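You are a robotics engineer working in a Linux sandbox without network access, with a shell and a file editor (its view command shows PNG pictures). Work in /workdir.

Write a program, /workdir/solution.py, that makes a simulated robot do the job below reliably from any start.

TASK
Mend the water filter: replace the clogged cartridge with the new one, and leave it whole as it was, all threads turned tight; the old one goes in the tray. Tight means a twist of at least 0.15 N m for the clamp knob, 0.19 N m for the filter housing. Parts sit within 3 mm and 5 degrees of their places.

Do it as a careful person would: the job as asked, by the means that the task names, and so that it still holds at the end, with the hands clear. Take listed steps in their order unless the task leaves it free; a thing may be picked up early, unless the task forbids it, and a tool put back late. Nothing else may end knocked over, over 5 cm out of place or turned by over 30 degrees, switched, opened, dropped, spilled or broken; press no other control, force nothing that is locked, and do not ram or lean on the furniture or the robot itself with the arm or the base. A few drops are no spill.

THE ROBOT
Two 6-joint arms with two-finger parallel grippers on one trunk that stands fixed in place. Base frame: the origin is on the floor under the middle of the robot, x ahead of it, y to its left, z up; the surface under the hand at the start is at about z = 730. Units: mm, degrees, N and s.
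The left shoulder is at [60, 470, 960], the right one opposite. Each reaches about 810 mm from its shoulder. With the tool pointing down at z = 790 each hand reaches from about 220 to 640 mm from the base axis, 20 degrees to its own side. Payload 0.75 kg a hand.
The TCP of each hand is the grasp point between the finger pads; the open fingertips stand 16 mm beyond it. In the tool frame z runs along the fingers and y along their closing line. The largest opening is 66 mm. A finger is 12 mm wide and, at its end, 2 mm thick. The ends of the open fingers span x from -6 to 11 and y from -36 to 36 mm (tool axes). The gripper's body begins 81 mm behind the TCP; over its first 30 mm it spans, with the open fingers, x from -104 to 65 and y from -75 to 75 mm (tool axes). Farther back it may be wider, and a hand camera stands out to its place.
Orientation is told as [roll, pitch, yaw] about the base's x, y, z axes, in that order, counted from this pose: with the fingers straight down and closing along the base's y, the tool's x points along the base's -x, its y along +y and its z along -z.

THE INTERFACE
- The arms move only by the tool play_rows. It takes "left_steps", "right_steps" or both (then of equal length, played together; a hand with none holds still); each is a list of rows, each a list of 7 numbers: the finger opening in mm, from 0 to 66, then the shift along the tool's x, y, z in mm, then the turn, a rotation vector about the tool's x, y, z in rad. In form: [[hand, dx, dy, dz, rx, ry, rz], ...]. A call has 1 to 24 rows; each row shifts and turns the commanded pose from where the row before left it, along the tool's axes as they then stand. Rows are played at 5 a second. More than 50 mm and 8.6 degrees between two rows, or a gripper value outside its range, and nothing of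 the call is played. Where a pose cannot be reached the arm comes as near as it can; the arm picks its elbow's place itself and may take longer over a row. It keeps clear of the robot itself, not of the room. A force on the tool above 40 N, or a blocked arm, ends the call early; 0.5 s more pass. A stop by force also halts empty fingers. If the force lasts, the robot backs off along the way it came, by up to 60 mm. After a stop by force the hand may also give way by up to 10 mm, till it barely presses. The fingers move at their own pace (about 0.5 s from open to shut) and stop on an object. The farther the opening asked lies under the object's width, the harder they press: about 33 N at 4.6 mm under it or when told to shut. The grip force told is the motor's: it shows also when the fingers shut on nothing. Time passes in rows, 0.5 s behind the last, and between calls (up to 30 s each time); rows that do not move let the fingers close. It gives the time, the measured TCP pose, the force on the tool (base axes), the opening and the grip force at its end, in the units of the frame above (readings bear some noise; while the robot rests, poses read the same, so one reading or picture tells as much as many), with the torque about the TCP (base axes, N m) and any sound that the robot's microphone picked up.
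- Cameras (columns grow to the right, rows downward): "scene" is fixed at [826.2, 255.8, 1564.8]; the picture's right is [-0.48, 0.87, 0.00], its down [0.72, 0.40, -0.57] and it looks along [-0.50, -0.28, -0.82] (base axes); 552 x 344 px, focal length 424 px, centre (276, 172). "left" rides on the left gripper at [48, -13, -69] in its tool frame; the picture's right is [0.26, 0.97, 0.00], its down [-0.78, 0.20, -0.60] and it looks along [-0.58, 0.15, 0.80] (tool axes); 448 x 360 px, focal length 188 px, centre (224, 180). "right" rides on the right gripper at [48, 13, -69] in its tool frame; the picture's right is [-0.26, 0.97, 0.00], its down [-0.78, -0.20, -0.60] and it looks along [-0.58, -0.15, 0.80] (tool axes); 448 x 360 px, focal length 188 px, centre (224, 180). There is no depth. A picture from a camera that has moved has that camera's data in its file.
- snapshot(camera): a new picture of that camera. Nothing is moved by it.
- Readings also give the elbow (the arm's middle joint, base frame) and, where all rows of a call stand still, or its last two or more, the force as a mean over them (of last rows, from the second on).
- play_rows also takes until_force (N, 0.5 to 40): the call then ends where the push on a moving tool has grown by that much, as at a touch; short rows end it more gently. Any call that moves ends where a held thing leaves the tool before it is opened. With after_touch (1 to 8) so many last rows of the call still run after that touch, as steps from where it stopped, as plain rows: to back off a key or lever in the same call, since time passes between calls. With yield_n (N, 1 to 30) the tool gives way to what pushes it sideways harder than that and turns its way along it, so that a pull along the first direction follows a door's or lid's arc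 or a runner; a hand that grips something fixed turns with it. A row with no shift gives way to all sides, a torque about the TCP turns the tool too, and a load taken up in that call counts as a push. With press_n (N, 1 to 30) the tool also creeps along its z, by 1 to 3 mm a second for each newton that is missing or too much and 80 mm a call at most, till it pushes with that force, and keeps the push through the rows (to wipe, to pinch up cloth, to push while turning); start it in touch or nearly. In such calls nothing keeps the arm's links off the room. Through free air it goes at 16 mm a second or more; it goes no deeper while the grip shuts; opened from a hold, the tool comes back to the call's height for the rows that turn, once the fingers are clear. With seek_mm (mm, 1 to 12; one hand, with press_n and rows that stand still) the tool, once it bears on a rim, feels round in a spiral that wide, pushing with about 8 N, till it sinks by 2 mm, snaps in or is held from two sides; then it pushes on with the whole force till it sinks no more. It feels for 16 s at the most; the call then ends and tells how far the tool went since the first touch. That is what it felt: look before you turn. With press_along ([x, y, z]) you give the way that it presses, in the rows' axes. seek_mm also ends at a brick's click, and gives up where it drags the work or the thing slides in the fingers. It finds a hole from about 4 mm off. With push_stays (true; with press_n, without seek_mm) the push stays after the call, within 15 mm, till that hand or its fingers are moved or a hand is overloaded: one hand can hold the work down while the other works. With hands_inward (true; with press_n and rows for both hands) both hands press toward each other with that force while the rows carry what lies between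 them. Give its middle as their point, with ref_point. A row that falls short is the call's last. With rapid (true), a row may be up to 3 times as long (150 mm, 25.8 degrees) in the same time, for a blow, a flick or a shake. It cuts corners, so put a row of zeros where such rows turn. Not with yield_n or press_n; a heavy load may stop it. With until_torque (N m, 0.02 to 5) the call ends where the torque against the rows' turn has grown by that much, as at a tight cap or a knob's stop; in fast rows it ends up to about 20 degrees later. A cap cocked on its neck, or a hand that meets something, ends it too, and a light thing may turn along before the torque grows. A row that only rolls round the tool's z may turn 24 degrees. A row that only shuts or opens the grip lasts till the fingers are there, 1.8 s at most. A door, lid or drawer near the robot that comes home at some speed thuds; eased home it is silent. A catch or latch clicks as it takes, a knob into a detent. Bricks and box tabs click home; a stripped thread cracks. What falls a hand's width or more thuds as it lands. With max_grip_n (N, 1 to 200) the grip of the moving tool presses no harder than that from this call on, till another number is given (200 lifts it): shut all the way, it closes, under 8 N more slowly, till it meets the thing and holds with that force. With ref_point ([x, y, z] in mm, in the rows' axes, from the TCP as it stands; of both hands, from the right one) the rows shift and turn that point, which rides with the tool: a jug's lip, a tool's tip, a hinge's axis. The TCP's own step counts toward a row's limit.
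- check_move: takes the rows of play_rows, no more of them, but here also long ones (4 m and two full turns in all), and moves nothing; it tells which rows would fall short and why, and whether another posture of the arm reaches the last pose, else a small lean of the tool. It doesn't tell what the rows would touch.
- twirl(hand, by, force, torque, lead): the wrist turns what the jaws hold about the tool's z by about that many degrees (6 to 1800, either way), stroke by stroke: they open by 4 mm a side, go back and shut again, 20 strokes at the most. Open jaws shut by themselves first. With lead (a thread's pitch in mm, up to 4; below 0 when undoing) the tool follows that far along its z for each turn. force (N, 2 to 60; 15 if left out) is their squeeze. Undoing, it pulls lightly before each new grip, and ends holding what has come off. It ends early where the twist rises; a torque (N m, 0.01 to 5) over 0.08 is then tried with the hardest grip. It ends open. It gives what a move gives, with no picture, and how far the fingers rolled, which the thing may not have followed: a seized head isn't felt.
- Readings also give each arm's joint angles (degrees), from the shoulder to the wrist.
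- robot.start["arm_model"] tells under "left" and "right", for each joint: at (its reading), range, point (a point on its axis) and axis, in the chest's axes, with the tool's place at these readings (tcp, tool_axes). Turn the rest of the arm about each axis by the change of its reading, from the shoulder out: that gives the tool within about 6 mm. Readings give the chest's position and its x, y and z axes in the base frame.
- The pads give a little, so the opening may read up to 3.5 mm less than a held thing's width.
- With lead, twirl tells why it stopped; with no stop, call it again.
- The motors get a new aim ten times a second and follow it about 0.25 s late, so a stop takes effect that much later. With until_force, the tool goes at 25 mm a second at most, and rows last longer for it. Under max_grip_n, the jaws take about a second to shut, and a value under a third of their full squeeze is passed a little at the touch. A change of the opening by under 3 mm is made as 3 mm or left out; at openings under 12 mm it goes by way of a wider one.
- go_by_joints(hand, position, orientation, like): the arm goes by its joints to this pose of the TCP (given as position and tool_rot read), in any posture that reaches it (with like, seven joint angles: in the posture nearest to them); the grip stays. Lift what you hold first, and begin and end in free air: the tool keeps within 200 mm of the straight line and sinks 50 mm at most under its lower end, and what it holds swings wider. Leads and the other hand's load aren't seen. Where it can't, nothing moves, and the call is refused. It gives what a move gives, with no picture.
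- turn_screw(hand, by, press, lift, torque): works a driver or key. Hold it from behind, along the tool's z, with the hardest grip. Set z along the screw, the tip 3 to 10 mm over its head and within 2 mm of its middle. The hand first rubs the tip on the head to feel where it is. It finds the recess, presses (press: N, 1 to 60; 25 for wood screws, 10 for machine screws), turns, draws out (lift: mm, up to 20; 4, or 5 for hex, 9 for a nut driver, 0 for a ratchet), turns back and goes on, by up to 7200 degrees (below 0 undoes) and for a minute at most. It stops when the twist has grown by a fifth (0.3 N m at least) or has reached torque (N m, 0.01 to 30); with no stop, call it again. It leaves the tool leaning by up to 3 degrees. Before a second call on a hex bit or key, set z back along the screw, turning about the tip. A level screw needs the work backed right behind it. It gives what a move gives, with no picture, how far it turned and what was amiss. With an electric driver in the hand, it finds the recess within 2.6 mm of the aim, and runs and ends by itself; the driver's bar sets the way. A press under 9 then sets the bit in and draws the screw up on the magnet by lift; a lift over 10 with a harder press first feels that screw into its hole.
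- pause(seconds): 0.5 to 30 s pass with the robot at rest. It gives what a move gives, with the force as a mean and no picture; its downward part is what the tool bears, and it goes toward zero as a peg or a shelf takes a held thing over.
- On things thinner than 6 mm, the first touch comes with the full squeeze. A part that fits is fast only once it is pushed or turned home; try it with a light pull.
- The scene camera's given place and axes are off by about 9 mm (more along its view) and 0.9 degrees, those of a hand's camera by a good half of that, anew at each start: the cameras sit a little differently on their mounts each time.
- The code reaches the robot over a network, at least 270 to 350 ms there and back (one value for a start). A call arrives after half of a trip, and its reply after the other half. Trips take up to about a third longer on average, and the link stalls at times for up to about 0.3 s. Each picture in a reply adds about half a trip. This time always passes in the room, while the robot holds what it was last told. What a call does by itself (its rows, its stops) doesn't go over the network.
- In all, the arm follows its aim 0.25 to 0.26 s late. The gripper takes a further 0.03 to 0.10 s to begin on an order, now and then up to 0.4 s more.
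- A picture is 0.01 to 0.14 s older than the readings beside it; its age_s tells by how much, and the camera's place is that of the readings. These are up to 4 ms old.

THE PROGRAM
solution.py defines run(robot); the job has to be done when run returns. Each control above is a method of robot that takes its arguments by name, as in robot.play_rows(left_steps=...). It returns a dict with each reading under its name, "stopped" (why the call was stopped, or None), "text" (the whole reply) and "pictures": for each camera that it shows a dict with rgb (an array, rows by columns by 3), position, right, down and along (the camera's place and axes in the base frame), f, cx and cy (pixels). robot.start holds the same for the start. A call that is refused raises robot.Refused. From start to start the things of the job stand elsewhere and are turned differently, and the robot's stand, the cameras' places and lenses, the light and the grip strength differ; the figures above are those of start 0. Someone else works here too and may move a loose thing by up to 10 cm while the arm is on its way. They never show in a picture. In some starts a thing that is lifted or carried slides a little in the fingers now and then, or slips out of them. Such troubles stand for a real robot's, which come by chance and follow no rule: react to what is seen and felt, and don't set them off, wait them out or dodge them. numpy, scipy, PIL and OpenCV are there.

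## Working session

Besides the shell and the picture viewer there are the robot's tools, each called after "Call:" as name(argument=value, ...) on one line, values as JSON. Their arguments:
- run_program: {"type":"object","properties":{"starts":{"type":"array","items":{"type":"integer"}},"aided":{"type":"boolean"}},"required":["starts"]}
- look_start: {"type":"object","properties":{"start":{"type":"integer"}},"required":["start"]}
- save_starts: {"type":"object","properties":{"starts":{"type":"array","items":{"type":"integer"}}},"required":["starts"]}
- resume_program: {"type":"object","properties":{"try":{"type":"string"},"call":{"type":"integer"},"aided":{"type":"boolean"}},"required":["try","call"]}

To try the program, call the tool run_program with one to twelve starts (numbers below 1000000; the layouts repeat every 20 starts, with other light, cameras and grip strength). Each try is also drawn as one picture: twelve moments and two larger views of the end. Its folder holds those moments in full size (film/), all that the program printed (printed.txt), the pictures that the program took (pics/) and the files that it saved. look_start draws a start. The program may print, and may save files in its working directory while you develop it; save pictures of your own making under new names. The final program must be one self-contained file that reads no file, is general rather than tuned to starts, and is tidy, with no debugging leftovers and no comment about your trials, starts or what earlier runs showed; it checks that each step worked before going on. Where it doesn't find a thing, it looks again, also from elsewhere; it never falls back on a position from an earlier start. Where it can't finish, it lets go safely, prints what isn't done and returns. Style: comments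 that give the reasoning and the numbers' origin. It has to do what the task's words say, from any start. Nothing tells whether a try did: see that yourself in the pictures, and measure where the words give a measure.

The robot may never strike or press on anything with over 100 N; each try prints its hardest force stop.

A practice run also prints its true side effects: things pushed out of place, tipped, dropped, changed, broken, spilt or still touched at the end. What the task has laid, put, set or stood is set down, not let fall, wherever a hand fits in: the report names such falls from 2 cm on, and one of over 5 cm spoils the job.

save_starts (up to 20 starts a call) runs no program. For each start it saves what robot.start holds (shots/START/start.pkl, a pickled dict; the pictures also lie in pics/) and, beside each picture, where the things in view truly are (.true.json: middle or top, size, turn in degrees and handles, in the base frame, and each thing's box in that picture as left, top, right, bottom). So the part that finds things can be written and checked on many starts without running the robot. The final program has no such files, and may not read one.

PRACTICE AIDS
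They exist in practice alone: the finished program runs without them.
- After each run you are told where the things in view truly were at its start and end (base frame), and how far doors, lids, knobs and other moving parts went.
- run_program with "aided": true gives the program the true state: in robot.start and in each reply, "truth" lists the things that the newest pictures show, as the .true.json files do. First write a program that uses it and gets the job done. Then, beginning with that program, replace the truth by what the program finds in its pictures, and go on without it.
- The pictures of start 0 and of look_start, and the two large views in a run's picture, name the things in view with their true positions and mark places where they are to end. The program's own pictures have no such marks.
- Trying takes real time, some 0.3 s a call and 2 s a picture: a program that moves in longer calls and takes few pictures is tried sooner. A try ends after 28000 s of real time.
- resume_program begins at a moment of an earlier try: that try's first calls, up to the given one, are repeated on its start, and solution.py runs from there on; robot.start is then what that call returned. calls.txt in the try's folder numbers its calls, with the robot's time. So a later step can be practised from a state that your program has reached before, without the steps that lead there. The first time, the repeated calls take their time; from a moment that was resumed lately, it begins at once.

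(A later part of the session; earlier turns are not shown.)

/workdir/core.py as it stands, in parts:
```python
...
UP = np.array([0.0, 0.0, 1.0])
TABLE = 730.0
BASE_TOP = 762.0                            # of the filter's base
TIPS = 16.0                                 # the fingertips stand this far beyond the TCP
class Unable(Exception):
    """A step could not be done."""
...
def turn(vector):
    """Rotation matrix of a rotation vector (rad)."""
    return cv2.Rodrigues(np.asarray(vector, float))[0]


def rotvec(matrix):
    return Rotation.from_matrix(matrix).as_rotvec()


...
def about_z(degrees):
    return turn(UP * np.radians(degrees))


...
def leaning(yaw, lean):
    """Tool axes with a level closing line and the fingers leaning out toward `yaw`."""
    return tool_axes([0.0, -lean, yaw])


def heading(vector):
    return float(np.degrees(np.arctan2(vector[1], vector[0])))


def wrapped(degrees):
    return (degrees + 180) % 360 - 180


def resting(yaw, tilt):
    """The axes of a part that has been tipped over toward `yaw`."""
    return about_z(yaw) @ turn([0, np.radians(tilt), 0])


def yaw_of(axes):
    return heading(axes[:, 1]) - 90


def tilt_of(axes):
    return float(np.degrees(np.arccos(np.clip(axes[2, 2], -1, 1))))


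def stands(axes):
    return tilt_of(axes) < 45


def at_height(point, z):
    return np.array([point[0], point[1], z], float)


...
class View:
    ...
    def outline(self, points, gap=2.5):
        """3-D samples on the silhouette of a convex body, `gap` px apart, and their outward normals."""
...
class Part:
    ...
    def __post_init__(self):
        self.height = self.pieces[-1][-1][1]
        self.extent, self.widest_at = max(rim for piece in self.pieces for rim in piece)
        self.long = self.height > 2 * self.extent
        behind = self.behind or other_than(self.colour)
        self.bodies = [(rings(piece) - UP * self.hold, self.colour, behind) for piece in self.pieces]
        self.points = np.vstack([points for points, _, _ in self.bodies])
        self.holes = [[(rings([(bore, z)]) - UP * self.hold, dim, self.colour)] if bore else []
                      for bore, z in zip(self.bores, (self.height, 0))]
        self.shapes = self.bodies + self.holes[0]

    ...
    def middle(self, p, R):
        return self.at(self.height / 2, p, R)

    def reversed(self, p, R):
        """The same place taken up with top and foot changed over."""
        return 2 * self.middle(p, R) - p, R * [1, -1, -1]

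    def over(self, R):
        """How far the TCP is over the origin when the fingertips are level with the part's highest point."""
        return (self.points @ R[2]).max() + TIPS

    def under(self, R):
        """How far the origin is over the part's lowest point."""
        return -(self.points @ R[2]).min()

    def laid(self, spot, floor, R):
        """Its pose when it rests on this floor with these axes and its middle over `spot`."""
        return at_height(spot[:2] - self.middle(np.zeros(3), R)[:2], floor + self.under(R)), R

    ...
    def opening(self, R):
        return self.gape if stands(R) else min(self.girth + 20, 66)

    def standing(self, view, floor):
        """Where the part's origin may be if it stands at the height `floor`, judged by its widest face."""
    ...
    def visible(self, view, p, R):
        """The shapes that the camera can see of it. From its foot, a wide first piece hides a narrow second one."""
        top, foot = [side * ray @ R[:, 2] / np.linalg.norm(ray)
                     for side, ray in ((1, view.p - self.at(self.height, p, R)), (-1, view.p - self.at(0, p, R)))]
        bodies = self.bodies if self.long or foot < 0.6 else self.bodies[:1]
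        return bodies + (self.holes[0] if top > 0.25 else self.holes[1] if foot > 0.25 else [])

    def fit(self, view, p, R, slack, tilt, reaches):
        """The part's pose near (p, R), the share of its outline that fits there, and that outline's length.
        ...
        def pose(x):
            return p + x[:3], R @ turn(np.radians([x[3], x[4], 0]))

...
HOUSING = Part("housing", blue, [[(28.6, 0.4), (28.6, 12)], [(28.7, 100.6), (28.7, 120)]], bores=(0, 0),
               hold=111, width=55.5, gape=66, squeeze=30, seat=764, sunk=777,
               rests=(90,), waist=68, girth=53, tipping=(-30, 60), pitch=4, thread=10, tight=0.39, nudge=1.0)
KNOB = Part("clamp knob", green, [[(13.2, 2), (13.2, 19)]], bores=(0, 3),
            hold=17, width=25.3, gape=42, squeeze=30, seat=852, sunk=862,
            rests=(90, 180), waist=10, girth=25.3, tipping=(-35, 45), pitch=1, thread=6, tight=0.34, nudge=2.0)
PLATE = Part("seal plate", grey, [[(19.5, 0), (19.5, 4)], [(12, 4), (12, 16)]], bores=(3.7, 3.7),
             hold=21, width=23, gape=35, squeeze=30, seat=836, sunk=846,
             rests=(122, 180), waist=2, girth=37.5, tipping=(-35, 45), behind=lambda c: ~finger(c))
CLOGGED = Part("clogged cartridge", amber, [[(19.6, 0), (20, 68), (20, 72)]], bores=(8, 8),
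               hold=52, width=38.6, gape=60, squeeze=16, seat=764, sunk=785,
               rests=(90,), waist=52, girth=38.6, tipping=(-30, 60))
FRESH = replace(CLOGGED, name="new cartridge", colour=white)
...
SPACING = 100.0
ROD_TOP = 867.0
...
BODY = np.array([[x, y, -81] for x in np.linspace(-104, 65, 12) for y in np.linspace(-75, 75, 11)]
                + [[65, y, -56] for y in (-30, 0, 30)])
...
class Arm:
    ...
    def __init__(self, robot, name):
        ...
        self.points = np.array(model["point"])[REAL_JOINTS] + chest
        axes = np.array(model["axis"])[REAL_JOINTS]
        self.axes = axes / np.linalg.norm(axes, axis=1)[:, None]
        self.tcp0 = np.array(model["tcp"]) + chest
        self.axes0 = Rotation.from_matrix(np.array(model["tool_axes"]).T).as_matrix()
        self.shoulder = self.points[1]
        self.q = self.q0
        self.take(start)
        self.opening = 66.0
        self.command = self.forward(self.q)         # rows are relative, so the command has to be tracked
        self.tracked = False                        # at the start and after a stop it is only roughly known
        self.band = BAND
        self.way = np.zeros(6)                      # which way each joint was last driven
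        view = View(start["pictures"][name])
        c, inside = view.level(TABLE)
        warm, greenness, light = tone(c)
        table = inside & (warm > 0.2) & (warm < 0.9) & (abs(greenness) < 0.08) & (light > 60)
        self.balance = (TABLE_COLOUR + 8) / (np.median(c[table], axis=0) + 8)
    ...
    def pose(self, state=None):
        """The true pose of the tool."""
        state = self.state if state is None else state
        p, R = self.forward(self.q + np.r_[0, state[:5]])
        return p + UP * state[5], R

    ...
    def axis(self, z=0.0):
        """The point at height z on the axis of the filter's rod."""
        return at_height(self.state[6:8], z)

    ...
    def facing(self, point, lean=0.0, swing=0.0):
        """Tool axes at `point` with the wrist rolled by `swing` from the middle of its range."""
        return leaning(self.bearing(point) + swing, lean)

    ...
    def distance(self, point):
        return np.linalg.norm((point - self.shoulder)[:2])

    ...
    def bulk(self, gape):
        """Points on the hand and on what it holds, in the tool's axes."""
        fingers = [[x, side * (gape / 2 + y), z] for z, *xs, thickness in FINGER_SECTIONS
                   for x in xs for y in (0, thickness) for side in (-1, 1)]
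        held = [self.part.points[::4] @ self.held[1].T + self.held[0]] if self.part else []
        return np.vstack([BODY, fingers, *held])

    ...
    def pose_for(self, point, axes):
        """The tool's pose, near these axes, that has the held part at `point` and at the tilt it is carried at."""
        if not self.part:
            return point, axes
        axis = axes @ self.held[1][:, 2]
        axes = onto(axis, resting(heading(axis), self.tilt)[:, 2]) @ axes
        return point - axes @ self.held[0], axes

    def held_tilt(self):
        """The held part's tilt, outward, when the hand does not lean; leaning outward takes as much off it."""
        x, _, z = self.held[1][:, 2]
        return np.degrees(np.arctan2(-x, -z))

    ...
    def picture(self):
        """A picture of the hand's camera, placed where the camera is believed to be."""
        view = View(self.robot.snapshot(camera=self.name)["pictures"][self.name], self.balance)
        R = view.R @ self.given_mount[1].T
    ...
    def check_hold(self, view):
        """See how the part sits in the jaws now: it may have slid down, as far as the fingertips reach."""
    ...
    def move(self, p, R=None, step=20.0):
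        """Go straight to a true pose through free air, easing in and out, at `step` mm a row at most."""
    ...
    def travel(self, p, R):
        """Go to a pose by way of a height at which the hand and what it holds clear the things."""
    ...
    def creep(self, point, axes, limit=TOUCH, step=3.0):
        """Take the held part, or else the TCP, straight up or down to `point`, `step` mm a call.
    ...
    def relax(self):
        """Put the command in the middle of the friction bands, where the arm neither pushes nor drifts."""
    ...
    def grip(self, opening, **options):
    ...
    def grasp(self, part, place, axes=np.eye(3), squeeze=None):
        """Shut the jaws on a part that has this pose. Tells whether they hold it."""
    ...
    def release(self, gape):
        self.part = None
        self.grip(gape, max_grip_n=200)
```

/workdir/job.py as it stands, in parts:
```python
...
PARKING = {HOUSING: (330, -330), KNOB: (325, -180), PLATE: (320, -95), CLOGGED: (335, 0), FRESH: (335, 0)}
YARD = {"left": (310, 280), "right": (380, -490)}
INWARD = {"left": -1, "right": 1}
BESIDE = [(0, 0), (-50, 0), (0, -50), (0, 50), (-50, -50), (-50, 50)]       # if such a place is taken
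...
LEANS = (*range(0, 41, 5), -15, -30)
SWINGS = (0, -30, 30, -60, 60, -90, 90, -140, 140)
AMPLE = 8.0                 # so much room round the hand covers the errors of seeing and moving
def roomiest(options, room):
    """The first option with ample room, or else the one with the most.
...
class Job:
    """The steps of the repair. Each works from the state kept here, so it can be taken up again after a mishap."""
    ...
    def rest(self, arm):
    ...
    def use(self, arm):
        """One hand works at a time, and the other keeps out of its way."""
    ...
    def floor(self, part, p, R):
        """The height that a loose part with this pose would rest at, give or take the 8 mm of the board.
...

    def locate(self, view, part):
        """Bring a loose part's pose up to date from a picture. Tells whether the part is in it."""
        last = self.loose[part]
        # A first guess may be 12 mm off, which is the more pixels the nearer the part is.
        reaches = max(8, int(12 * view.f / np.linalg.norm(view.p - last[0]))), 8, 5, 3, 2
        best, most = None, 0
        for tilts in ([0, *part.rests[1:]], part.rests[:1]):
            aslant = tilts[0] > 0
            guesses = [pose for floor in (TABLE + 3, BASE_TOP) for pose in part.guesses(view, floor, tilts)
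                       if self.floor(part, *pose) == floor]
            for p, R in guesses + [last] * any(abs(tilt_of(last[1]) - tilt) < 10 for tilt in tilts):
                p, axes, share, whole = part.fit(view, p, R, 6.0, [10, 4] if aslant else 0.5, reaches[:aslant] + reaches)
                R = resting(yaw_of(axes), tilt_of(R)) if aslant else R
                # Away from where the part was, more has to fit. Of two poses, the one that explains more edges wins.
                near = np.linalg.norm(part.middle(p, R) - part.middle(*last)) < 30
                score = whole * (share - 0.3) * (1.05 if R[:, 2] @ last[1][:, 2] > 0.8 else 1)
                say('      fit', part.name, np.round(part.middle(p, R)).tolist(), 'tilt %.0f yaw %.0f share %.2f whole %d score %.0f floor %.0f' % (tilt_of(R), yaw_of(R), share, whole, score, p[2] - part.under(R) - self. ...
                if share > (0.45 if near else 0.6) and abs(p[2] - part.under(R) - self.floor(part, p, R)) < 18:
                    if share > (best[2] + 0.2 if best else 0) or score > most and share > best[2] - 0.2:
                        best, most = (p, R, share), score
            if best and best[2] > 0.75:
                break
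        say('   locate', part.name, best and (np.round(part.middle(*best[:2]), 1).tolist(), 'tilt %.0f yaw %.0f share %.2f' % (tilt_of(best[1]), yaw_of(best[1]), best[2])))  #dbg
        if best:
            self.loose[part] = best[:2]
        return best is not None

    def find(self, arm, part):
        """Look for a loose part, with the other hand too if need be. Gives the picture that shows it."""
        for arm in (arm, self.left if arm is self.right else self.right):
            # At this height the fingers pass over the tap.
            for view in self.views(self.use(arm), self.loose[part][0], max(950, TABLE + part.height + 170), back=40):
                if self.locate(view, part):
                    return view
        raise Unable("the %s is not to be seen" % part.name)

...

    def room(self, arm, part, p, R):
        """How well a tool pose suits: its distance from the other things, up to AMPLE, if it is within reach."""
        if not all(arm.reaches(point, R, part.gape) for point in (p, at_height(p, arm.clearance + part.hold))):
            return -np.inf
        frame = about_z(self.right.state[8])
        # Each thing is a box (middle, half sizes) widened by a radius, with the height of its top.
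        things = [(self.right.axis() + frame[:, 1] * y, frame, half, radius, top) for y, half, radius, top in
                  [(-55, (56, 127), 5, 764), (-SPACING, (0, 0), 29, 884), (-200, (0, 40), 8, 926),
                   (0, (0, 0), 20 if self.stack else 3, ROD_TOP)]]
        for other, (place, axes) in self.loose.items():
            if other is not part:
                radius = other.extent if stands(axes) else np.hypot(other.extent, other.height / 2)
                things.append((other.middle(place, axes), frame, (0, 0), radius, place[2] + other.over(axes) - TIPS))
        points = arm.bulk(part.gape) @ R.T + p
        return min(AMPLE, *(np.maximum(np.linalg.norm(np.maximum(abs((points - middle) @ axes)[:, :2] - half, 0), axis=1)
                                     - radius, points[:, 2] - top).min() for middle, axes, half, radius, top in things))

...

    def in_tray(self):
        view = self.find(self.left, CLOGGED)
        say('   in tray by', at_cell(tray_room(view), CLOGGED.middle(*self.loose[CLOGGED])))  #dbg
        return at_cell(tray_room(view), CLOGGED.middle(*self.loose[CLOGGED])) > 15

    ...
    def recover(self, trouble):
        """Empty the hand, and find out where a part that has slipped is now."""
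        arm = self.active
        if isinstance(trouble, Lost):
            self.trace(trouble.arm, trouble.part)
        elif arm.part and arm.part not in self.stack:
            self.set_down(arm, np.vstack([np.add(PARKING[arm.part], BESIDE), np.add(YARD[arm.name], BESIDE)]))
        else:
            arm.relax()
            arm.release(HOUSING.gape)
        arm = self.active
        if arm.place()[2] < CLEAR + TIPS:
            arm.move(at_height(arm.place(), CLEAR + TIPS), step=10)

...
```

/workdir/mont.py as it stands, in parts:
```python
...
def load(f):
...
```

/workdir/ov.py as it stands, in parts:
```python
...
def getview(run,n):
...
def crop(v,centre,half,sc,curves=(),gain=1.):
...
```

```bash
cd /workdir; cat > an30.py <<'E'
import sys,os,time
os.chdir('/workdir/tmp'); sys.path.insert(0,'/workdir')
from ov import *
exec(open('/workdir/job.py').read())
V=len(sys.argv)>2 and sys.argv[-1]=='v'
lines=[]
def say(*a): lines.append(' '.join(map(str,a)))
NAMES={'filter housing':HOUSING,'clamp knob':KNOB,'seal plate':PLATE,'clogged cartridge':CLOGGED,'new cartridge':FRESH}
def check(run,only=None,ns=None):
    res={}; right=None
    for f in sorted(glob.glob(f'/workdir/runs/{run}/s_*.pkl')):
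        n=int(f.split('s_')[-1].split('_')[0]); o=pickle.load(open(f,'rb'))
        if 'arm' not in o or 'scene' in f: continue
        v,a,o=getview('/workdir/runs/'+run,n)
        if a.name=='right': right=a
        if right is None or not right.state[6] or ns and n not in ns: continue
        job=Job.__new__(Job); job.right=right
        for t in o.get('truth',[]):
            part=NAMES.get(t['name']); c=np.array(t['centre'])
            if not part or only and part not in only or o['part']==part.name: continue
            if min(np.linalg.norm(c[:2]-right.axis()[:2]),np.linalg.norm(c[:2]-(right.axis()-about_z(right.state[8])[:,1]*100)[:2]))<28: continue
            if np.linalg.norm((c-a.pose()[0])[:2])>110: continue
            job.loose={part:(at_height(c+[5,5,0],733+part.hold),np.eye(3))}; lines.clear(); t0=time.time()
            ok=job.locate(v,part); p,R=job.loose[part]
            good=ok and abs(tilt_of(R)-(t['tilt'] if part not in(FRESH,CLOGGED) else min(t['tilt'],180-t['tilt'])))<15 and np.linalg.norm(part.middle(p,R)[:2]-c[:2])<22
            res.setdefault(part.name,[]).append('%d:%s'%(n,lines[-1].split('share ')[-1][1:4] if good else 'NONE' if not ok else 'WRONG'))
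            if V: print(n,part.name,'true',c,t['tilt'],t['yaw'],'range %.0f'%np.linalg.norm(v.p-c),'%.1fs'%(time.time()-t0)); print('\n'.join(sorted(lines[:-1],key=lambda l:-float(l.split('score')[1].split()[0]))[:4]+lines[-1:]))
    for k,x in res.items(): print(run,k,' '.join(x))
if __name__=='__main__':
    for run in sys.argv[1:len(sys.argv)-V]:
        run,*rest=run.split(':'); check(run,[globals()[x] for x in rest[0].split(',')] if rest and rest[0] else None,[int(x) for x in rest[1].split(',')] if len(rest)>1 else None)
E
grep TOUR runs/034_start43/out.txt | tr '\n' '|'; echo; python3 an30.py 034_start43 033_start43 031_start21 031_start60 031_start87
```

```text
TOUR 491 clamp knob 950 40 0 0|TOUR 493 clamp knob 950 -30 50 0|TOUR 496 clamp knob 950 60 -60 0|TOUR 499 clamp knob 800 0 0 0|TOUR 501 clamp knob 777 0 0 0|TOUR 505 clamp knob 777 0 -40 -35|TOUR 509 clamp knob 800 0 30 20|TOUR 512 seal plate 950 40 0 0|TOUR 514 seal plate 950 -30 50 0|TOUR 517 seal plate 950 60 -60 0|TOUR 520 seal plate 800 0 0 0|TOUR 522 seal plate 777 0 0 0|TOUR 526 seal plate 777 0 -40 -35|TOUR 530 seal plate 800 0 30 20|TOUR 534 housing 1020 40 0 0|TOUR 536 housing 950 -30 50 0|TOUR 539 housing 950 60 -60 0|TOUR 542 housing 840 0 0 0|TOUR 544 housing 817 0 0 0|TOUR 548 housing 817 0 -40 -35|TOUR 552 housing 840 0 30 20|Traceback (most recent call last):
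  File "/workdir/an30.py", line 31, in <module>
    run,*rest=run.split(':'); check(run,[globals()[x] for x in rest[0].split(',')] if rest and rest[0] else None,[int(x) for x in rest[1].split(',')] if len(rest)>1 else None)
                              ~~~~~^^^^^^^^^^^^^^^^^^^^^^^^^^^^^^^^^^^^^^^^^^^^^^^^^^^^^^^^^^^^^^^^^^^^^^^^^^^^^^^^^^^^^^^^^^^^^^^^^^^^^^^^^^^^^^^^^^^^^^^^^^^^^^^^^^^^^^^^^^^^
  File "/workdir/an30.py", line 19, in check
    part=NAMES.get(t['name']); c=np.array(t['centre'])
                                          ~^^^^^^^^^^
KeyError: 'centre'
```

```bash
cd /workdir; sed -i "s/c=np.array(t\['centre'\])$/c=np.array(t.get('centre',[0,0,0]))/" an30.py; python3 an30.py 034_start43 033_start43 031_start21 031_start60 031_start87
```

```text
034_start43 clamp knob 491:.73 493:.00 496:.74 499:.77 501:WRONG 505:.90 509:.75 512:.00 517:.73
034_start43 seal plate 493:.00 505:NONE 512:.00 514:.00 517:.00 520:.89 522:.84 526:.99 530:.67
034_start43 clogged cartridge 514:.62 520:NONE 522:NONE 526:NONE 530:WRONG
034_start43 housing 534:.72 536:.68 539:.69 542:NONE 544:NONE 548:NONE 552:NONE
033_start43 clamp knob 348:.92 352:.00 354:.90 374:.00 376:.00 380:.91 382:.89 404:.79 406:.97 410:NONE 412:NONE 430:.98 432:.00 436:NONE 438:NONE 447:NONE 457:.98
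033_start43 seal plate 352:NONE 354:NONE 365:NONE 406:.73 410:.85 412:.78 430:.82 432:.81 436:.82 438:.78 457:.00
033_start43 housing 376:.75 460:.68 464:.73 466:.65 488:NONE
033_start43 clogged cartridge 410:NONE 412:NONE 421:NONE
031_start21 clamp knob 318:.85 593:.93 597:.72 599:.59 608:NONE 638:.96 642:.00 644:.92
031_start21 seal plate 389:NONE 412:NONE 414:NONE 429:NONE 485:NONE 503:.90 507:NONE 509:NONE 525:NONE 593:.79 597:.90 599:.75
031_start21 clogged cartridge 409:.75 412:.73 414:.65 455:.92
031_start21 new cartridge 436:NONE 457:.89 460:.84 462:.80 503:.00 507:.98 509:.99
031_start21 housing 747:.66 751:.73 753:.70
031_start60 clamp knob 236:.81 493:.93 497:.66 499:.45 508:NONE 605:.96 609:.98 611:.92
031_start60 seal plate 307:NONE 330:NONE 335:.76 337:.69 352:NONE 405:NONE 422:.86 426:NONE 428:NONE 444:NONE 493:.74 497:.88 499:.79
031_start60 clogged cartridge 327:.82 330:.72 332:.78 335:.82 337:.76 376:.92
031_start60 new cartridge 359:.76 378:.87 381:.86 383:.87 422:.98 426:.00 428:.99
031_start60 housing 745:.66 749:.71 751:.67
031_start87 clamp knob 250:.87 504:.82 508:.73 510:.63 519:.49 568:.88 572:.98 574:.98
031_start87 seal plate 320:NONE 343:NONE 345:NONE 360:NONE 415:NONE 433:WRONG 437:.60 439:.54 454:NONE 504:.75 508:.82 510:.73
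031_start87 clogged cartridge 340:.89 343:.86 345:.72 385:.87
031_start87 new cartridge 367:.51 387:.92 390:.83 392:.83 433:WRONG 437:WRONG 439:WRONG
031_start87 housing 719:.68 723:.71 725:.67
```

```bash
cd /workdir; python3 an30.py 034_start43:KNOB:491,499,501,509 034_start43:HOUSING:534,542,544,548 031_start87:PLATE,FRESH:433,437,504 034_start43:CLOGGED:530 v 2>&1 | cut -c1-120; python3 - <<'E'
from ov import *
ims=[]
for run,n in [('034_start43',x) for x in (501,542,544,548)]+[('031_start87',433),('034_start43',530)]:
    v,a,o=getview('runs/'+run,n)
    ims.append(np.clip(v.rgb[:,:,::-1],0,255).astype(np.uint8))
cv2.imwrite('tmp/z.png',np.vstack([np.hstack(ims[:3]),np.hstack(ims[3:])]))
E
```

```text
491 clamp knob true [ 283. -176.  739.] 180 -62.0 range 291 0.2s
      fit clamp knob [286.0, -173.0, 743.0] tilt 180 yaw 0 share 0.73 whole 33 score 14 floor 1
      fit clamp knob [285.0, -173.0, 746.0] tilt 90 yaw 2 share 0.76 whole 25 score 12 floor 0
      fit clamp knob [287.0, -173.0, 747.0] tilt 90 yaw -150 share 0.76 whole 25 score 12 floor 0
      fit clamp knob [286.0, -173.0, 741.0] tilt 0 yaw 0 share 0.68 whole 25 score 10 floor 0
   locate clamp knob ([285.8, -173.0, 743.1], 'tilt 180 yaw 0 share 0.73')
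499 clamp knob true [ 283. -176.  739.] 180 -62.0 range 138 0.1s
      fit clamp knob [286.0, -174.0, 741.0] tilt 180 yaw 0 share 0.77 whole 62 score 29 floor -1
      fit clamp knob [287.0, -174.0, 739.0] tilt 0 yaw 0 share 0.81 whole 52 score 28 floor -1
      fit clamp knob [286.0, -174.0, 740.0] tilt 0 yaw 0 share 0.77 whole 52 score 26 floor -1
   locate clamp knob ([286.4, -174.0, 741.4], 'tilt 180 yaw 0 share 0.77')
501 clamp knob true [ 283. -176.  739.] 180 -62.0 range 117 0.3s
      fit clamp knob [287.0, -174.0, 739.0] tilt 0 yaw 0 share 0.72 whole 61 score 27 floor -1
      fit clamp knob [286.0, -174.0, 741.0] tilt 180 yaw 0 share 0.64 whole 73 score 25 floor -1
      fit clamp knob [286.0, -174.0, 739.0] tilt 0 yaw 0 share 0.64 whole 61 score 22 floor -1
      fit clamp knob [283.0, -176.0, 745.0] tilt 90 yaw 30 share 0.47 whole 74 score 13 floor -2
   locate clamp knob ([286.6, -173.9, 739.0], 'tilt 0 yaw 0 share 0.72')
509 clamp knob true [ 283. -176.  739.] 180 -62.0 range 129 0.3s
      fit clamp knob [288.0, -175.0, 741.0] tilt 180 yaw 0 share 0.75 whole 72 score 32 floor -1
      fit clamp knob [288.0, -175.0, 739.0] tilt 0 yaw 0 share 0.77 whole 61 score 30 floor -1
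      fit clamp knob [288.0, -174.0, 739.0] tilt 0 yaw 0 share 0.75 whole 61 score 29 floor -1
      fit clamp knob [286.0, -178.0, 746.0] tilt 90 yaw -101 share 0.53 whole 64 score 15 floor -0
   locate clamp knob ([287.5, -174.6, 741.2], 'tilt 180 yaw 0 share 0.75')
034_start43 clamp knob 491:.73 499:.77 501:WRONG 509:.75
534 housing true [ 253. -382.  759.] 90 125.0 range 344 0.4s
      fit housing [259.0, -378.0, 762.0] tilt 90 yaw -146 share 0.72 whole 75 score 32 floor 0
      fit housing [263.0, -375.0, 758.0] tilt 90 yaw 34 share 0.58 whole 74 score 21 floor -3
   locate housing ([258.6, -377.8, 762.1], 'tilt 90 yaw -146 share 0.72')
542 housing true [ 253. -382.  759.] 90 125.0 range 158 0.4s
      fit housing [269.0, -378.0, 751.0] tilt 90 yaw 35 share 0.58 whole 148 score 42 floor -11
   locate housing None
544 housing true [ 253. -382.  759.] 90 125.0 range 135 0.5s
      fit housing [268.0, -378.0, 754.0] tilt 90 yaw 34 share 0.50 whole 175 score 36 floor -8
   locate housing None
548 housing true [ 253. -382.  759.] 90 125.0 range 142 0.4s
   locate housing None
034_start43 housing 534:.72 542:NONE 544:NONE 548:NONE
433 new cartridge true [331. -16. 766.] 0 -110.0 range 295 0.1s
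      fit new cartridge [353.0, -26.0, 768.0] tilt 0 yaw 0 share 1.00 whole 60 score 44 floor -1
   locate new cartridge ([353.1, -26.5, 768.0], 'tilt 0 yaw 0 share 1.00')
433 seal plate true [300. -85. 738.] 0 -67.0 range 312 0.2s
      fit seal plate [320.0, -95.0, 737.0] tilt 0 yaw 0 share 0.92 whole 71 score 46 floor -4
      fit seal plate [319.0, -95.0, 734.0] tilt 180 yaw 0 share 0.91 whole 47 score 29 floor -7
      fit seal plate [351.0, -28.0, 741.0] tilt 180 yaw 0 share 0.50 whole 40 score 8 floor 0
   locate seal plate ([319.7, -95.3, 737.1], 'tilt 0 yaw 0 share 0.92')
437 new cartridge true [331. -16. 766.] 0 -110.0 range 175 0.1s
      fit new cartridge [352.0, -27.0, 767.0] tilt 0 yaw 0 share 1.00 whole 107 score 79 floor -2
   locate new cartridge ([352.4, -26.7, 767.5], 'tilt 0 yaw 0 share 1.00')
437 seal plate true [300. -85. 738.] 0 -67.0 range 196 0.7s
      fit seal plate [319.0, -96.0, 737.0] tilt 0 yaw 0 share 0.60 whole 134 score 43 floor -4
      fit seal plate [351.0, -29.0, 741.0] tilt 180 yaw 0 share 0.48 whole 62 score 11 floor 0
   locate seal plate ([318.6, -95.7, 736.6], 'tilt 0 yaw 0 share 0.60')
504 seal plate true [300. -85. 738.] 0 -67.0 range 308 0.7s
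      fit seal plate [319.0, -92.0, 738.0] tilt 0 yaw 0 share 0.75 whole 60 score 28 floor -3
      fit seal plate [317.0, -94.0, 746.0] tilt 122 yaw 58 share 0.64 whole 39 score 13 floor -2
      fit seal plate [317.0, -94.0, 739.0] tilt 180 yaw 0 share 0.59 whole 41 score 12 floor -2
      fit seal plate [317.0, -95.0, 746.0] tilt 122 yaw 34 share 0.56 whole 39 score 10 floor -2
   locate seal plate ([318.7, -92.5, 738.4], 'tilt 0 yaw 0 share 0.75')
031_start87 new cartridge 433:WRONG 437:WRONG
031_start87 seal plate 433:WRONG 437:.60 504:.75
530 clogged cartridge true [333.   0. 766.] 0 -64.0 range 173 0.4s
      fit clogged cartridge [371.0, 216.0, 738.0] tilt 90 yaw -181 share 0.70 whole 47 score 19 floor -15
      fit clogged cartridge [372.0, 217.0, 738.0] tilt 90 yaw -1 share 0.68 whole 47 score 18 floor -15
   locate clogged cartridge ([371.2, 215.8, 737.7], 'tilt 90 yaw -181 share 0.70')
034_start43 clogged cartridge 530:WRONG
```

View /workdir/tmp/z.png

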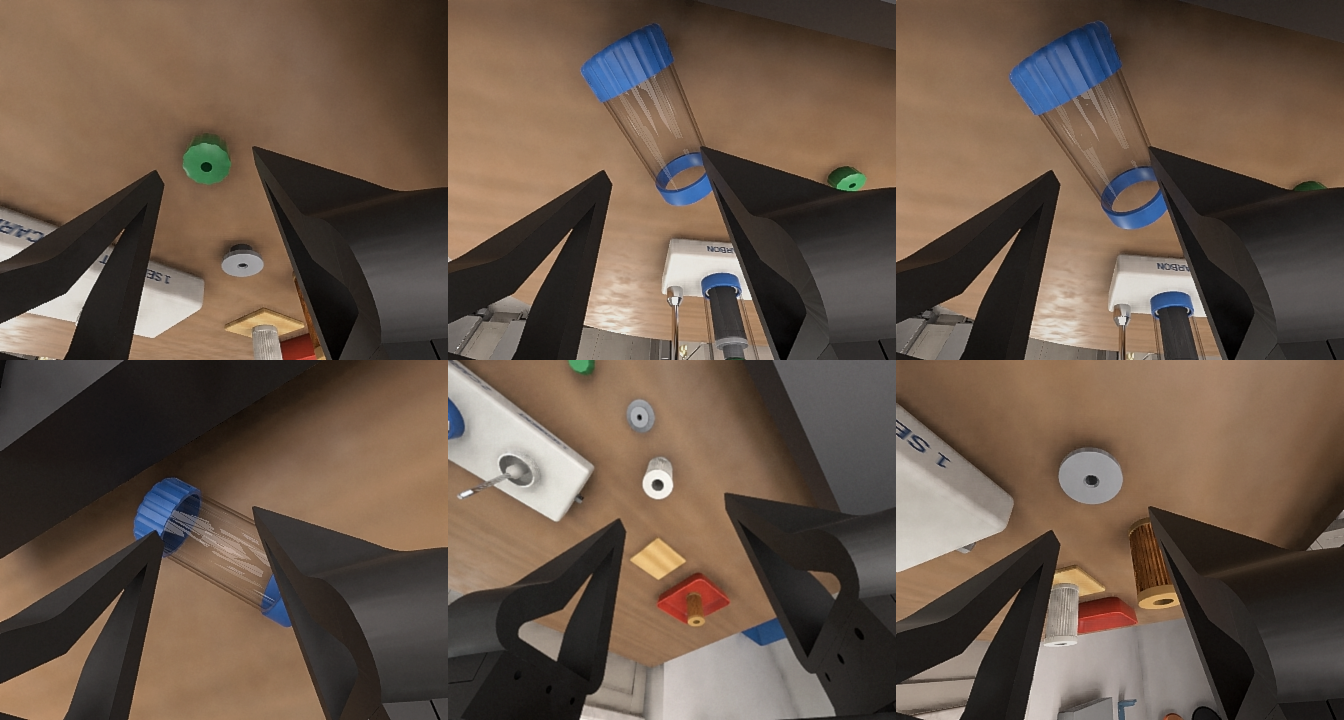

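```bash
cd /workdir; python3 - <<'E'
from ov import *
from dataclasses import replace
ims=[]
cases=[('034_start43',n,180,(286,-174)) for n in (491,496,499,501,505,509)]+[('033_start43',n,0,None) for n in (352,354,380,382)]
for z0,zt,r,b in [(2,19,13.2,3),(0,19,13.2,3),(0,17,13.2,3),(0,18,13.0,3.3),(0,18,13.2,3.0),(0,18,12.8,3.0),(0,18,13.2,2.7),(0,19,12.9,2.9)]:
    K=replace(KNOB,pieces=[[(r,z0),(r,zt)]],bores=(0,b)); out=[]
    for run,n,tilt,xy in cases:
        v,a,o=getview('runs/'+run,n)
        p=K.standing(v,733)[0]; s=[]
        for t in (0,180):
            P,R,share,whole=K.fit(v,*K.laid(p,733,resting(0,t)),6.,.5,(12,8,5,3,2)); s.append(whole*(share-.3))
            if t==tilt:
                sh=share; fl=P[2]-K.under(R)-730
                if (z0,zt,r,b)==(0,19,13.2,3): ims.append(crop(v,K.middle(P,R),35,4,[v.outline(q@R.T+P)[0] for q,_,_ in K.visible(v,P,R)],1.3))
        out.append('%.2f/%.2f/%.0f'%(sh,s[1]/s[0],fl))
    print(z0,zt,r,b,' '.join(out))
cv2.imwrite('tmp/z.png',np.vstack([np.hstack(ims[:5]),np.hstack(ims[5:])]))
E
```

```text
2 19 13.2 3 0.73/1.48/4 0.74/1.57/4 0.77/1.20/2 0.64/1.21/2 0.90/1.17/4 0.75/1.09/2 1.00/0.91/2 0.90/0.90/2 0.89/0.89/1 0.89/0.90/2
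0 19 13.2 3 0.76/1.64/3 0.77/1.67/3 0.74/1.22/-1 0.69/1.15/-1 0.86/1.24/2 0.68/1.25/-1 0.93/0.91/-1 0.81/0.89/-1 0.89/0.90/-2 0.73/0.83/-2
0 17 13.2 3 0.73/1.48/3 0.74/1.57/3 0.82/1.33/2 0.73/1.50/2 0.94/1.24/3 0.79/1.22/2 1.00/0.91/2 0.90/0.90/2 0.89/0.94/1 0.89/0.90/2
0 18 13.0 3.3 0.73/1.48/3 0.74/1.57/4 0.78/1.29/2 0.76/1.43/1 0.87/1.24/4 0.77/1.38/1 0.96/0.93/2 0.87/0.92/1 0.92/0.89/1 0.79/0.87/1
0 18 13.2 3.0 0.73/1.66/3 0.74/1.57/3 0.77/1.26/1 0.74/1.45/0 0.90/1.29/3 0.78/1.18/0 0.98/0.92/0 0.87/0.93/0 0.91/0.91/-0 0.83/0.89/0
0 18 12.8 3.0 0.76/1.78/4 0.71/1.35/4 0.77/1.31/3 0.75/1.40/2 0.90/1.28/5 0.78/1.39/2 0.94/0.93/3 0.84/0.92/2 0.87/0.89/2 0.78/0.88/2
0 18 13.2 2.7 0.73/1.66/3 0.74/1.57/3 0.72/1.10/1 0.68/1.23/0 0.79/1.05/3 0.75/1.09/0 0.98/0.93/0 0.87/0.94/0 0.91/0.92/-0 0.83/0.90/0
0 19 12.9 2.9 0.73/1.48/3 0.74/1.57/4 0.76/1.39/1 0.69/1.37/0 0.90/1.32/4 0.70/1.32/-0 0.93/0.91/1 0.79/0.91/0 0.87/0.90/0 0.71/0.86/-0
```

View /workdir/tmp/z.png

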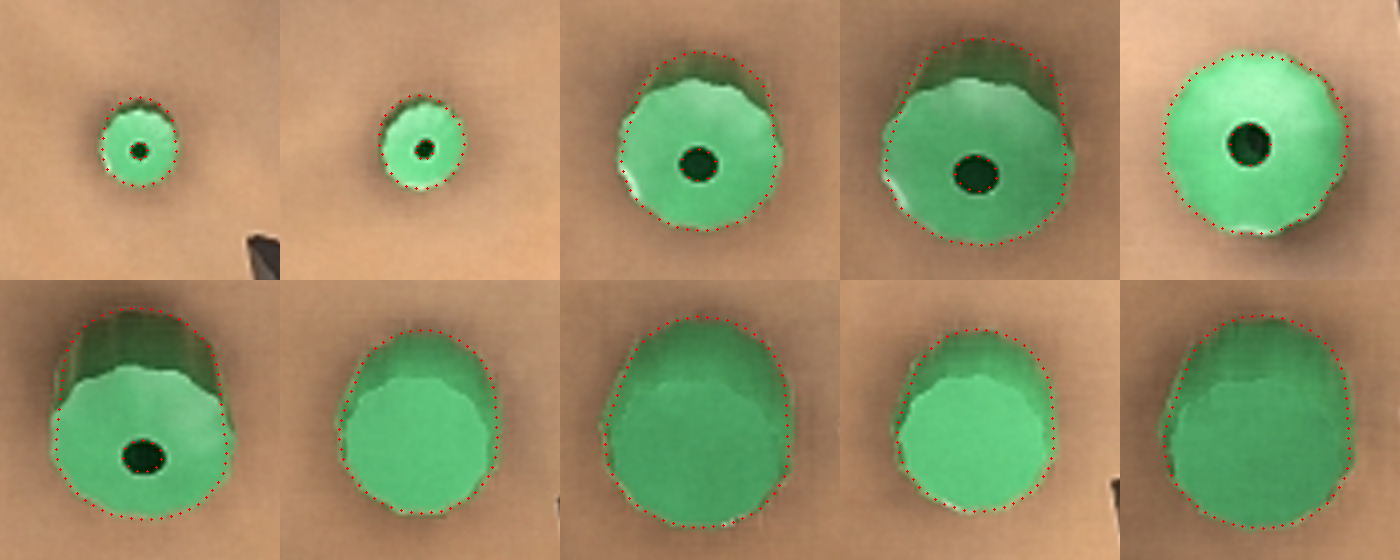

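```bash
cd /workdir; python3 - <<'E'
def rep(a,b,n=1):
    global s
    assert s.count(a)==n,(a,s.count(a))
    s=s.replace(a,b)
s=open('core.py').read()
rep("zip(self.bores, (self.height, 0))]","zip(self.bores, (self.height, self.pieces[0][0][1]))]")
rep("bores=(0, 3),","bores=(0, 3.2),")
rep('''        return self.gape if stands(R) else min(self.girth + 20, 66)''','''        return self.gape if stands(R) else np.clip(self.girth + 15, self.gape, 66)''')
rep('''        self.opening = 66.0
''','''        self.opening = self.gape = 66.0             # the opening told to the jaws, and the last one round a part
''')
rep('''        self.part = None
        self.grip(gape, max_grip_n=200)''','''        self.part, self.gape = None, gape
        self.grip(gape, max_grip_n=200)''')
rep('''        """The held part's tilt, outward, when the hand does not lean; leaning outward takes as much off it."""
        x, _, z = self.held[1][:, 2]
        return np.degrees(np.arctan2(-x, -z))''','''        """The held part's outward tilt (-135 to 225) when the hand does not lean; a lean takes as much off it."""
        x, _, z = self.held[1][:, 2]
        return wrapped(np.degrees(np.arctan2(-x, -z)) - 45) + 45''')
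open('core.py','w').write(s)

s=open('job.py').read()
a=s.index('    def locate(self'); b=s.index('    def find(self')
s=s[:a]+'''    def locate(self, view, part):
        """Bring a loose part's pose up to date from a picture. Tells whether the part is in it."""
        last = self.loose[part]
        # A first guess may be 12 mm off, which is the more pixels the nearer the part is.
        reaches = max(8, int(12 * view.f / np.linalg.norm(view.p - last[0]))), 8, 5, 3, 2
        fits = []
        for aslant, tilts in enumerate(([0, *part.rests[1:]], part.rests[:1])):
            guesses = [pose for floor in (TABLE + 3, BASE_TOP) for pose in part.guesses(view, floor, tilts)
                       if self.floor(part, *pose) == floor]
            for p, R in guesses + [last] * any(abs(tilt_of(last[1]) - tilt) < 10 for tilt in tilts):
                p, axes, share, whole = part.fit(view, p, R, 6.0, [10, 4] if aslant else 0.5, reaches[:aslant] + reaches)
                R = resting(yaw_of(axes), tilts[0]) if aslant else resting(0, 0 if stands(R) else 180)
                steep = np.linalg.norm((view.p - p)[:2]) < 1.5 * (view.p[2] - p[2])
                # Away from where the part was, more has to fit.
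                least = 0.45 if np.linalg.norm(part.middle(p, R) - part.middle(*last)) < 30 else 0.6
                say('      fit', part.name, np.round(part.middle(p, R)).tolist(), 'tilt %.0f yaw %.0f share %.2f whole %d score %.0f floor %.0f' % (tilt_of(R), yaw_of(R), share, whole, whole * (share - 0.35), p[2] - part.under(R) - self.floor(part, p, R))) if share > 0.45 else 0  #dbg
                if steep and share > least and abs(p[2] - part.under(R) - self.floor(part, p, R)) < 18:
                    fits.append((whole * (share - 0.35), share, p, R))
            if any(share > 0.75 for _, share, _, _ in fits):
                break
        if not fits:
            say('   locate', part.name, None)  #dbg
            return False
        # Poses that differ by a hole or a boss fit much alike, so the one that explains most edges wins.
        _, share, p, R = max(fits, key=lambda fit: fit[0])
        say('   locate', part.name, np.round(part.middle(p, R), 1).tolist(), 'tilt %.0f yaw %.0f share %.2f' % (tilt_of(R), yaw_of(R), share))  #dbg
        # A plain cylinder on its side does not show which end is its top.
        plain = len(part.pieces) == 1 and abs(R[2, 2]) < 0.1
        self.loose[part] = part.reversed(p, R) if plain and R[:, 2] @ last[1][:, 2] < 0 else (p, R)
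        return True

'''+s[b:]
a=s.index('    def room(self'); b=s.index('    def in_tray(self')
s=s[:a]+'''    def room(self, arm, part, gape, p, R):
        """How well a tool pose suits: its distance from the other things, up to AMPLE, if it is within reach."""
        if not all(arm.reaches(point, R, gape) for point in (p, at_height(p, arm.clearance + part.hold))):
            return -np.inf
        if (BODY @ R[2]).min() + p[2] < TABLE + 5:
            return -np.inf
        frame = about_z(self.right.state[8])
        # Each thing is a box (middle, half sizes) widened by a radius, with the height of its top.
        things = [(self.right.axis() + frame[:, 1] * y, frame, half, radius, top) for y, half, radius, top in
                  [(-55, (56, 127), 5, BASE_TOP), (-SPACING, (0, 0), 29, 884), (-200, (0, 40), 8, 926),
                   (0, (0, 0), 20 if self.stack else 3, ROD_TOP)]]
        for other, (place, axes) in self.loose.items():
            if other is not part:
                half = 0, (other.height / 2 - other.extent / 2) * (other.long and not stands(axes))
                things.append((other.middle(place, axes), about_z(yaw_of(axes) + 90), half, other.extent,
                               place[2] + other.over(axes) - TIPS))
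        points = arm.bulk(gape) @ R.T + p
        return min(AMPLE, *(np.maximum(np.linalg.norm(np.maximum(abs((points - middle) @ axes)[:, :2] - half, 0), axis=1)
                                       - radius, points[:, 2] - top).min() for middle, axes, half, radius, top in things))

    def grips_on_fallen(self, hand, part):
        """The ways to take a fallen part: with the lean from which it can be tipped up, else with any."""
        place, axes = self.loose[part]
        bearing = hand.bearing(place)
        if tilt_of(axes) > 170:
            ways = [(bearing + swing, (place, resting(bearing + swing, 180))) for swing in SWINGS]
        else:
            other = part.reversed(place, axes) if part in (CLOGGED, FRESH) else (place, axes)
            ways = sorted([(yaw_of(axes), (place, axes)), (yaw_of(axes) + 180, other)],
                          key=lambda way: abs(wrapped(way[0] - bearing)))
        return ([(hand, pose, leaning(yaw, part.tipping[0]), self.tip)
                 for yaw, pose in ways if abs(wrapped(yaw - yaw_of(pose[1]))) < 90] +
                [(hand, pose, turn(about_z(yaw)[:, 0] * np.radians(roll)) @ leaning(yaw, lean), self.lay_down)
                 for roll in (0, 14, -14, 28, -28) for lean in (0, 15, -15, 30, 45) for yaw, pose in ways])

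    def plan(self, arm, part, leans):
        """The next grip on a loose part, on its way into the hand `arm`.

        Gives the hand, the part's pose, the tool's axes, and what is then to be done with the part.
        """
        place, axes = self.loose[part]
        hands = sorted((self.left, self.right), key=lambda hand: hand.distance(place))
        if stands(axes):
            options = [(hand, (place, axes), hand.facing(place, lean, swing), action)
                       for hand, allowed, action in [(arm, leans, None)] + [(hand, LEANS, self.park) for hand in hands]
                       for lean in allowed for swing in SWINGS if lean == 0 or abs(swing) <= 60]
        else:
            options = [option for hand in hands for option in self.grips_on_fallen(hand, part)]

        def room(hand, pose, tool, _):
            tried = any(np.linalg.norm(p - pose[0]) < 15 and np.linalg.norm(rotvec(R.T @ tool)) < 0.2 for p, R in self.missed)
            return self.room(hand, part, part.opening(axes), part.aim(*pose, tool), tool) - 6 * tried

        option = roomiest(options, room)
        say('   plan', part.name, option and (option[0].name, [o is option for o in options].index(True), 'room %.1f' % room(*option), option[3] and option[3].__name__))  #dbg
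        if option is None:
            raise Unable("no hand can get at the %s" % part.name)
        return option

    def pick(self, arm, part, axes):
        """Take a loose part, which is looked at till the last, as it may be moved. Tells whether it is held."""
        place, lie = self.loose[part]
        arm.release(part.opening(lie))
        for gap in (35, 12):
            arm.travel(at_height(part.aim(place, lie, axes), place[2] + part.over(lie) + gap), axes)
            if not self.locate(arm.picture(), part):
                return False
            (place, lie), (before, lay) = self.loose[part], (place, lie)
            if np.linalg.norm((place - before)[:2]) > 25 or lie[:, 2] @ lay[:, 2] < 0.9:
                return False
            if 45 < tilt_of(lie) < 170:
                axes = about_z(yaw_of(lie) - yaw_of(lay)) @ axes
        aim = part.aim(place, lie, axes)
        arm.creep(aim, axes, step=4)
        arm.relax()
        if arm.place()[2] < aim[2] + 6 and arm.grasp(part, place, lie):
            arm.check_hold(arm.picture())
            arm.creep(arm.place() + UP * 9, axes, limit=15)
            return True
        arm.release(arm.gape)
        arm.move(at_height(arm.place(), place[2] + part.over(lie) + 15), step=8)
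        return False

    def fetch(self, arm, part, leans=(0,)):
        """Get a loose part upright into this hand, with one of these leans, wherever and however it lies."""
        self.missed = []
        for _ in range(16):
            place = self.loose[part][0]
            if not (self.missed and self.locate(self.active.picture(), part)):
                self.find(min(self.left, self.right, key=lambda hand: hand.distance(place) - 60 * (hand is arm)), part)
            hand, self.loose[part], axes, action = self.plan(arm, part, leans)
            # Each hand has errors of its own, so it aims by what it has seen itself.
            if hand is not self.active:
                self.find(hand, part)
                hand, self.loose[part], axes, action = self.plan(arm, part, leans)
            self.missed.append((self.loose[part][0], axes))
            if self.pick(self.use(hand), part, axes):
                self.missed.clear()
                if action is None:
                    return
                action(hand)
        raise Unable("the %s could not be gripped" % part.name)

    def set_down(self, arm, spots, floor=TABLE, tilt=0.0, swings=SWINGS[:5]):
        """Lower the held part, tilted outward so far, onto the first of these spots that is free, and let go."""
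        part, lean, arm.tilt = arm.part, arm.held_tilt() - tilt, abs(tilt)
        z = floor + part.under(resting(0, tilt))
        options = [(place, arm.facing(place, lean, swing)) for place in (at_height(spot, z) for spot in spots) for swing in swings]
        while option := roomiest(options, lambda place, axes: self.room(arm, part, arm.gape, *arm.pose_for(place, axes))):
            place, axes = option
            say('   set down', part.name, place, 'tilt %.0f lean %.0f' % (tilt, lean), 'option', [o is option for o in options].index(True), 'room %.1f' % self.room(arm, part, arm.gape, *arm.pose_for(place, axes)))  #dbg
            options = [other for other in options if other[0] is not place]
            arm.travel(*arm.pose_for(place + UP * 55, axes))
            arm.check_hold(arm.picture())
            arm.move(*arm.pose_for(place + UP * 25, axes), step=8)
            # It may have slid unseen, but a touch more than 22 mm early is one on the tray's rim or the filter.
            if not arm.creep(place - UP * 18, axes, step=3.5) and arm.place()[2] < z + 22:
                arm.relax()
                lie = arm.pose()[1] @ arm.held[1]
                self.loose[part] = at_height(arm.place(), z), np.eye(3) if stands(lie) else resting(heading(lie[:, 2]), tilt_of(lie))
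                self.let_go(arm, part, lie)
                return
        raise Unable("there is no room to set the %s down" % part.name)

    def let_go(self, arm, part, lie=np.eye(3)):
        arm.release(arm.gape)
        arm.move(arm.place() + UP * (part.over(lie) + 15), step=8)

    def park(self, arm):
        self.set_down(arm, np.add(PARKING[arm.part], BESIDE))

    def lay_down(self, arm):
        """Lay a fallen part in the yard, its top away from the other things, where it can be taken with any lean."""
        tilt = np.copysign(arm.tilt, arm.held_tilt())
        self.set_down(arm, np.add(YARD[arm.name], BESIDE), tilt=tilt, swings=[(-80 if tilt > 0 else 100) * INWARD[arm.name]])

    def tip(self, arm):
        """Tip a fallen part toward upright by going from the hand's least lean to its greatest.

        A squat part then drops into its next position of rest. The hand leans to the side, since
        leaning outward would straighten the wrist.
        """
        tilt = max(0.0, arm.held_tilt() - arm.part.tipping[1])
        self.set_down(arm, np.add(YARD[arm.name], BESIDE), tilt=tilt, swings=[95 * INWARD[arm.name]])
        self.rest(arm)

'''+s[b:]
rep('''        elif arm.part and arm.part not in self.stack:
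            self.set_down(arm, np.vstack([np.add(PARKING[arm.part], BESIDE), np.add(YARD[arm.name], BESIDE)]))
''','''        elif arm.part and arm.part not in self.stack:
            spots = np.vstack([np.add(PARKING[arm.part], BESIDE), np.add(YARD[arm.name], BESIDE)])
            self.set_down(arm, spots, tilt=np.copysign(arm.tilt, arm.held_tilt()), swings=SWINGS)
''')
open('job.py','w').write(s)
E
python3 an30.py 034_start43:KNOB,PLATE,CLOGGED 033_start43:KNOB,PLATE 031_start21 031_start60 | sed 's/ [0-9]*:NONE//g'; cat an20.py | head -50
```

```text
034_start43 clamp knob 491:.73 493:.00 496:.77 499:.81 501:.77 505:.91 509:.80 512:.00 517:.73
034_start43 seal plate 493:.00 512:.00 514:.00 517:.00 520:.89 522:.84 526:.99 530:.67
034_start43 clogged cartridge 514:.62
033_start43 clamp knob 348:.92 352:.00 354:.90 374:.00 376:.00 380:.91 382:.89 404:.79 406:.00 430:.00 432:.00 457:.98
033_start43 seal plate 406:.73 410:.85 412:.78 430:.82 432:.81 436:.82 438:.78 457:.00
031_start21 clamp knob 318:.85 593:.93 597:.72 599:.59 638:.96 642:.00 644:.92
031_start21 seal plate 503:.90 593:.79 597:.90 599:.75
031_start21 clogged cartridge 409:.75 412:.73 414:.65 455:.92
031_start21 new cartridge 457:.89 460:.84 462:.80 503:.00 507:.98 509:.99
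031_start21 housing 747:.66 751:.73 753:.70
031_start60 clamp knob 236:.81 493:.93 497:.66 499:.45 605:.96 609:.98 611:.92
031_start60 seal plate 335:.76 337:.69 422:.86 493:.74 497:.88 499:.79
031_start60 clogged cartridge 327:.82 330:.72 332:.78 335:.82 337:.76 376:.92
031_start60 new cartridge 359:.76 378:.87 381:.86 383:.87 422:.98 426:.00 428:.99
031_start60 housing 745:.66 749:.71 751:.67
import pickle,numpy as np
exec(open('core.py').read()+open('job.py').read())
def say(*a): pass
import time
np.set_printoptions(precision=1,suppress=True,linewidth=200)
class R_:
    start=pickle.load(open('shots/4/start.pkl','rb')); Refused=Exception
job=Job(R_()); job.right.state[6:]=[477,-135,0]; job.left.clearance=835; job.stack=[]
job.loose={HOUSING:(np.array([330,-330,841.]),np.eye(3)),KNOB:(np.array([325,-175,747.]),np.eye(3)),PLATE:(np.array([320,-90,751.]),np.eye(3))}
def follow(self,poses,rest=1,way=0):
    for p,R in poses:
        q=self.joints_for(p,R,self.q); self.log.append(np.r_[q,abs(q-self.q).max()]); self.q=q
    return self.q
Arm.follow=follow; Arm.retrack=lambda s:None
for xy in ((229,-71),(215,20),(371,-77),(256,-14),(400,40),(380,-200),(420,150),(310,280),(380,-490),(370,-495),(315,275),(560,60),(585,-20),(600,150)):
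  for h in range(5,180,30):
    R=about_z(h)@turn([0,np.pi/2,0]); job.loose[FRESH]=(np.array([*xy,750.]),R)
    try: hand,(p,R),axes,action=job.plan(job.right,FRESH,(0,))
    except Unable as e: print(xy,h,e); continue
    a=hand; a.log=[]; a.part=None; a.q=a.q0; job.rest(a); a.log=[]
    a.travel(p+UP*70,axes); a.move(p+UP*5,axes)
    tp,tR=a.pose(); a.part=FRESH; a.held=(tR.T@(p-tp),tR.T@R); rm=job.room(a,FRESH,tp,tR)
    sw=wrapped(heading(-tR[:,0])-a.bearing(p)); spot=at_height(YARD[a.name],0)
    if action.__name__=='stand_up': ax=a.facing(spot,60,95*INWARD[a.name]); z=782
    else: ax=a.facing(spot,-np.degrees(np.arcsin(tR[2,0])),-80*INWARD[a.name]); z=750
    P,RR=a.pose_for(at_height(spot,z),ax); r2=job.room(a,FRESH,P,RR)
    a.travel(P+UP*55,RR); a.move(P,RR); a.part=None; a.move(P+UP*50); job.rest(a)
    L=np.array(a.log); print(xy,h,a.name[0],action.__name__,'sw %.0f room %.0f %.0f'%(sw,rm,r2),'min',L.min(0)[:6],'max',L.max(0),'bend %.0f'%abs(L[:,4]).min())
```

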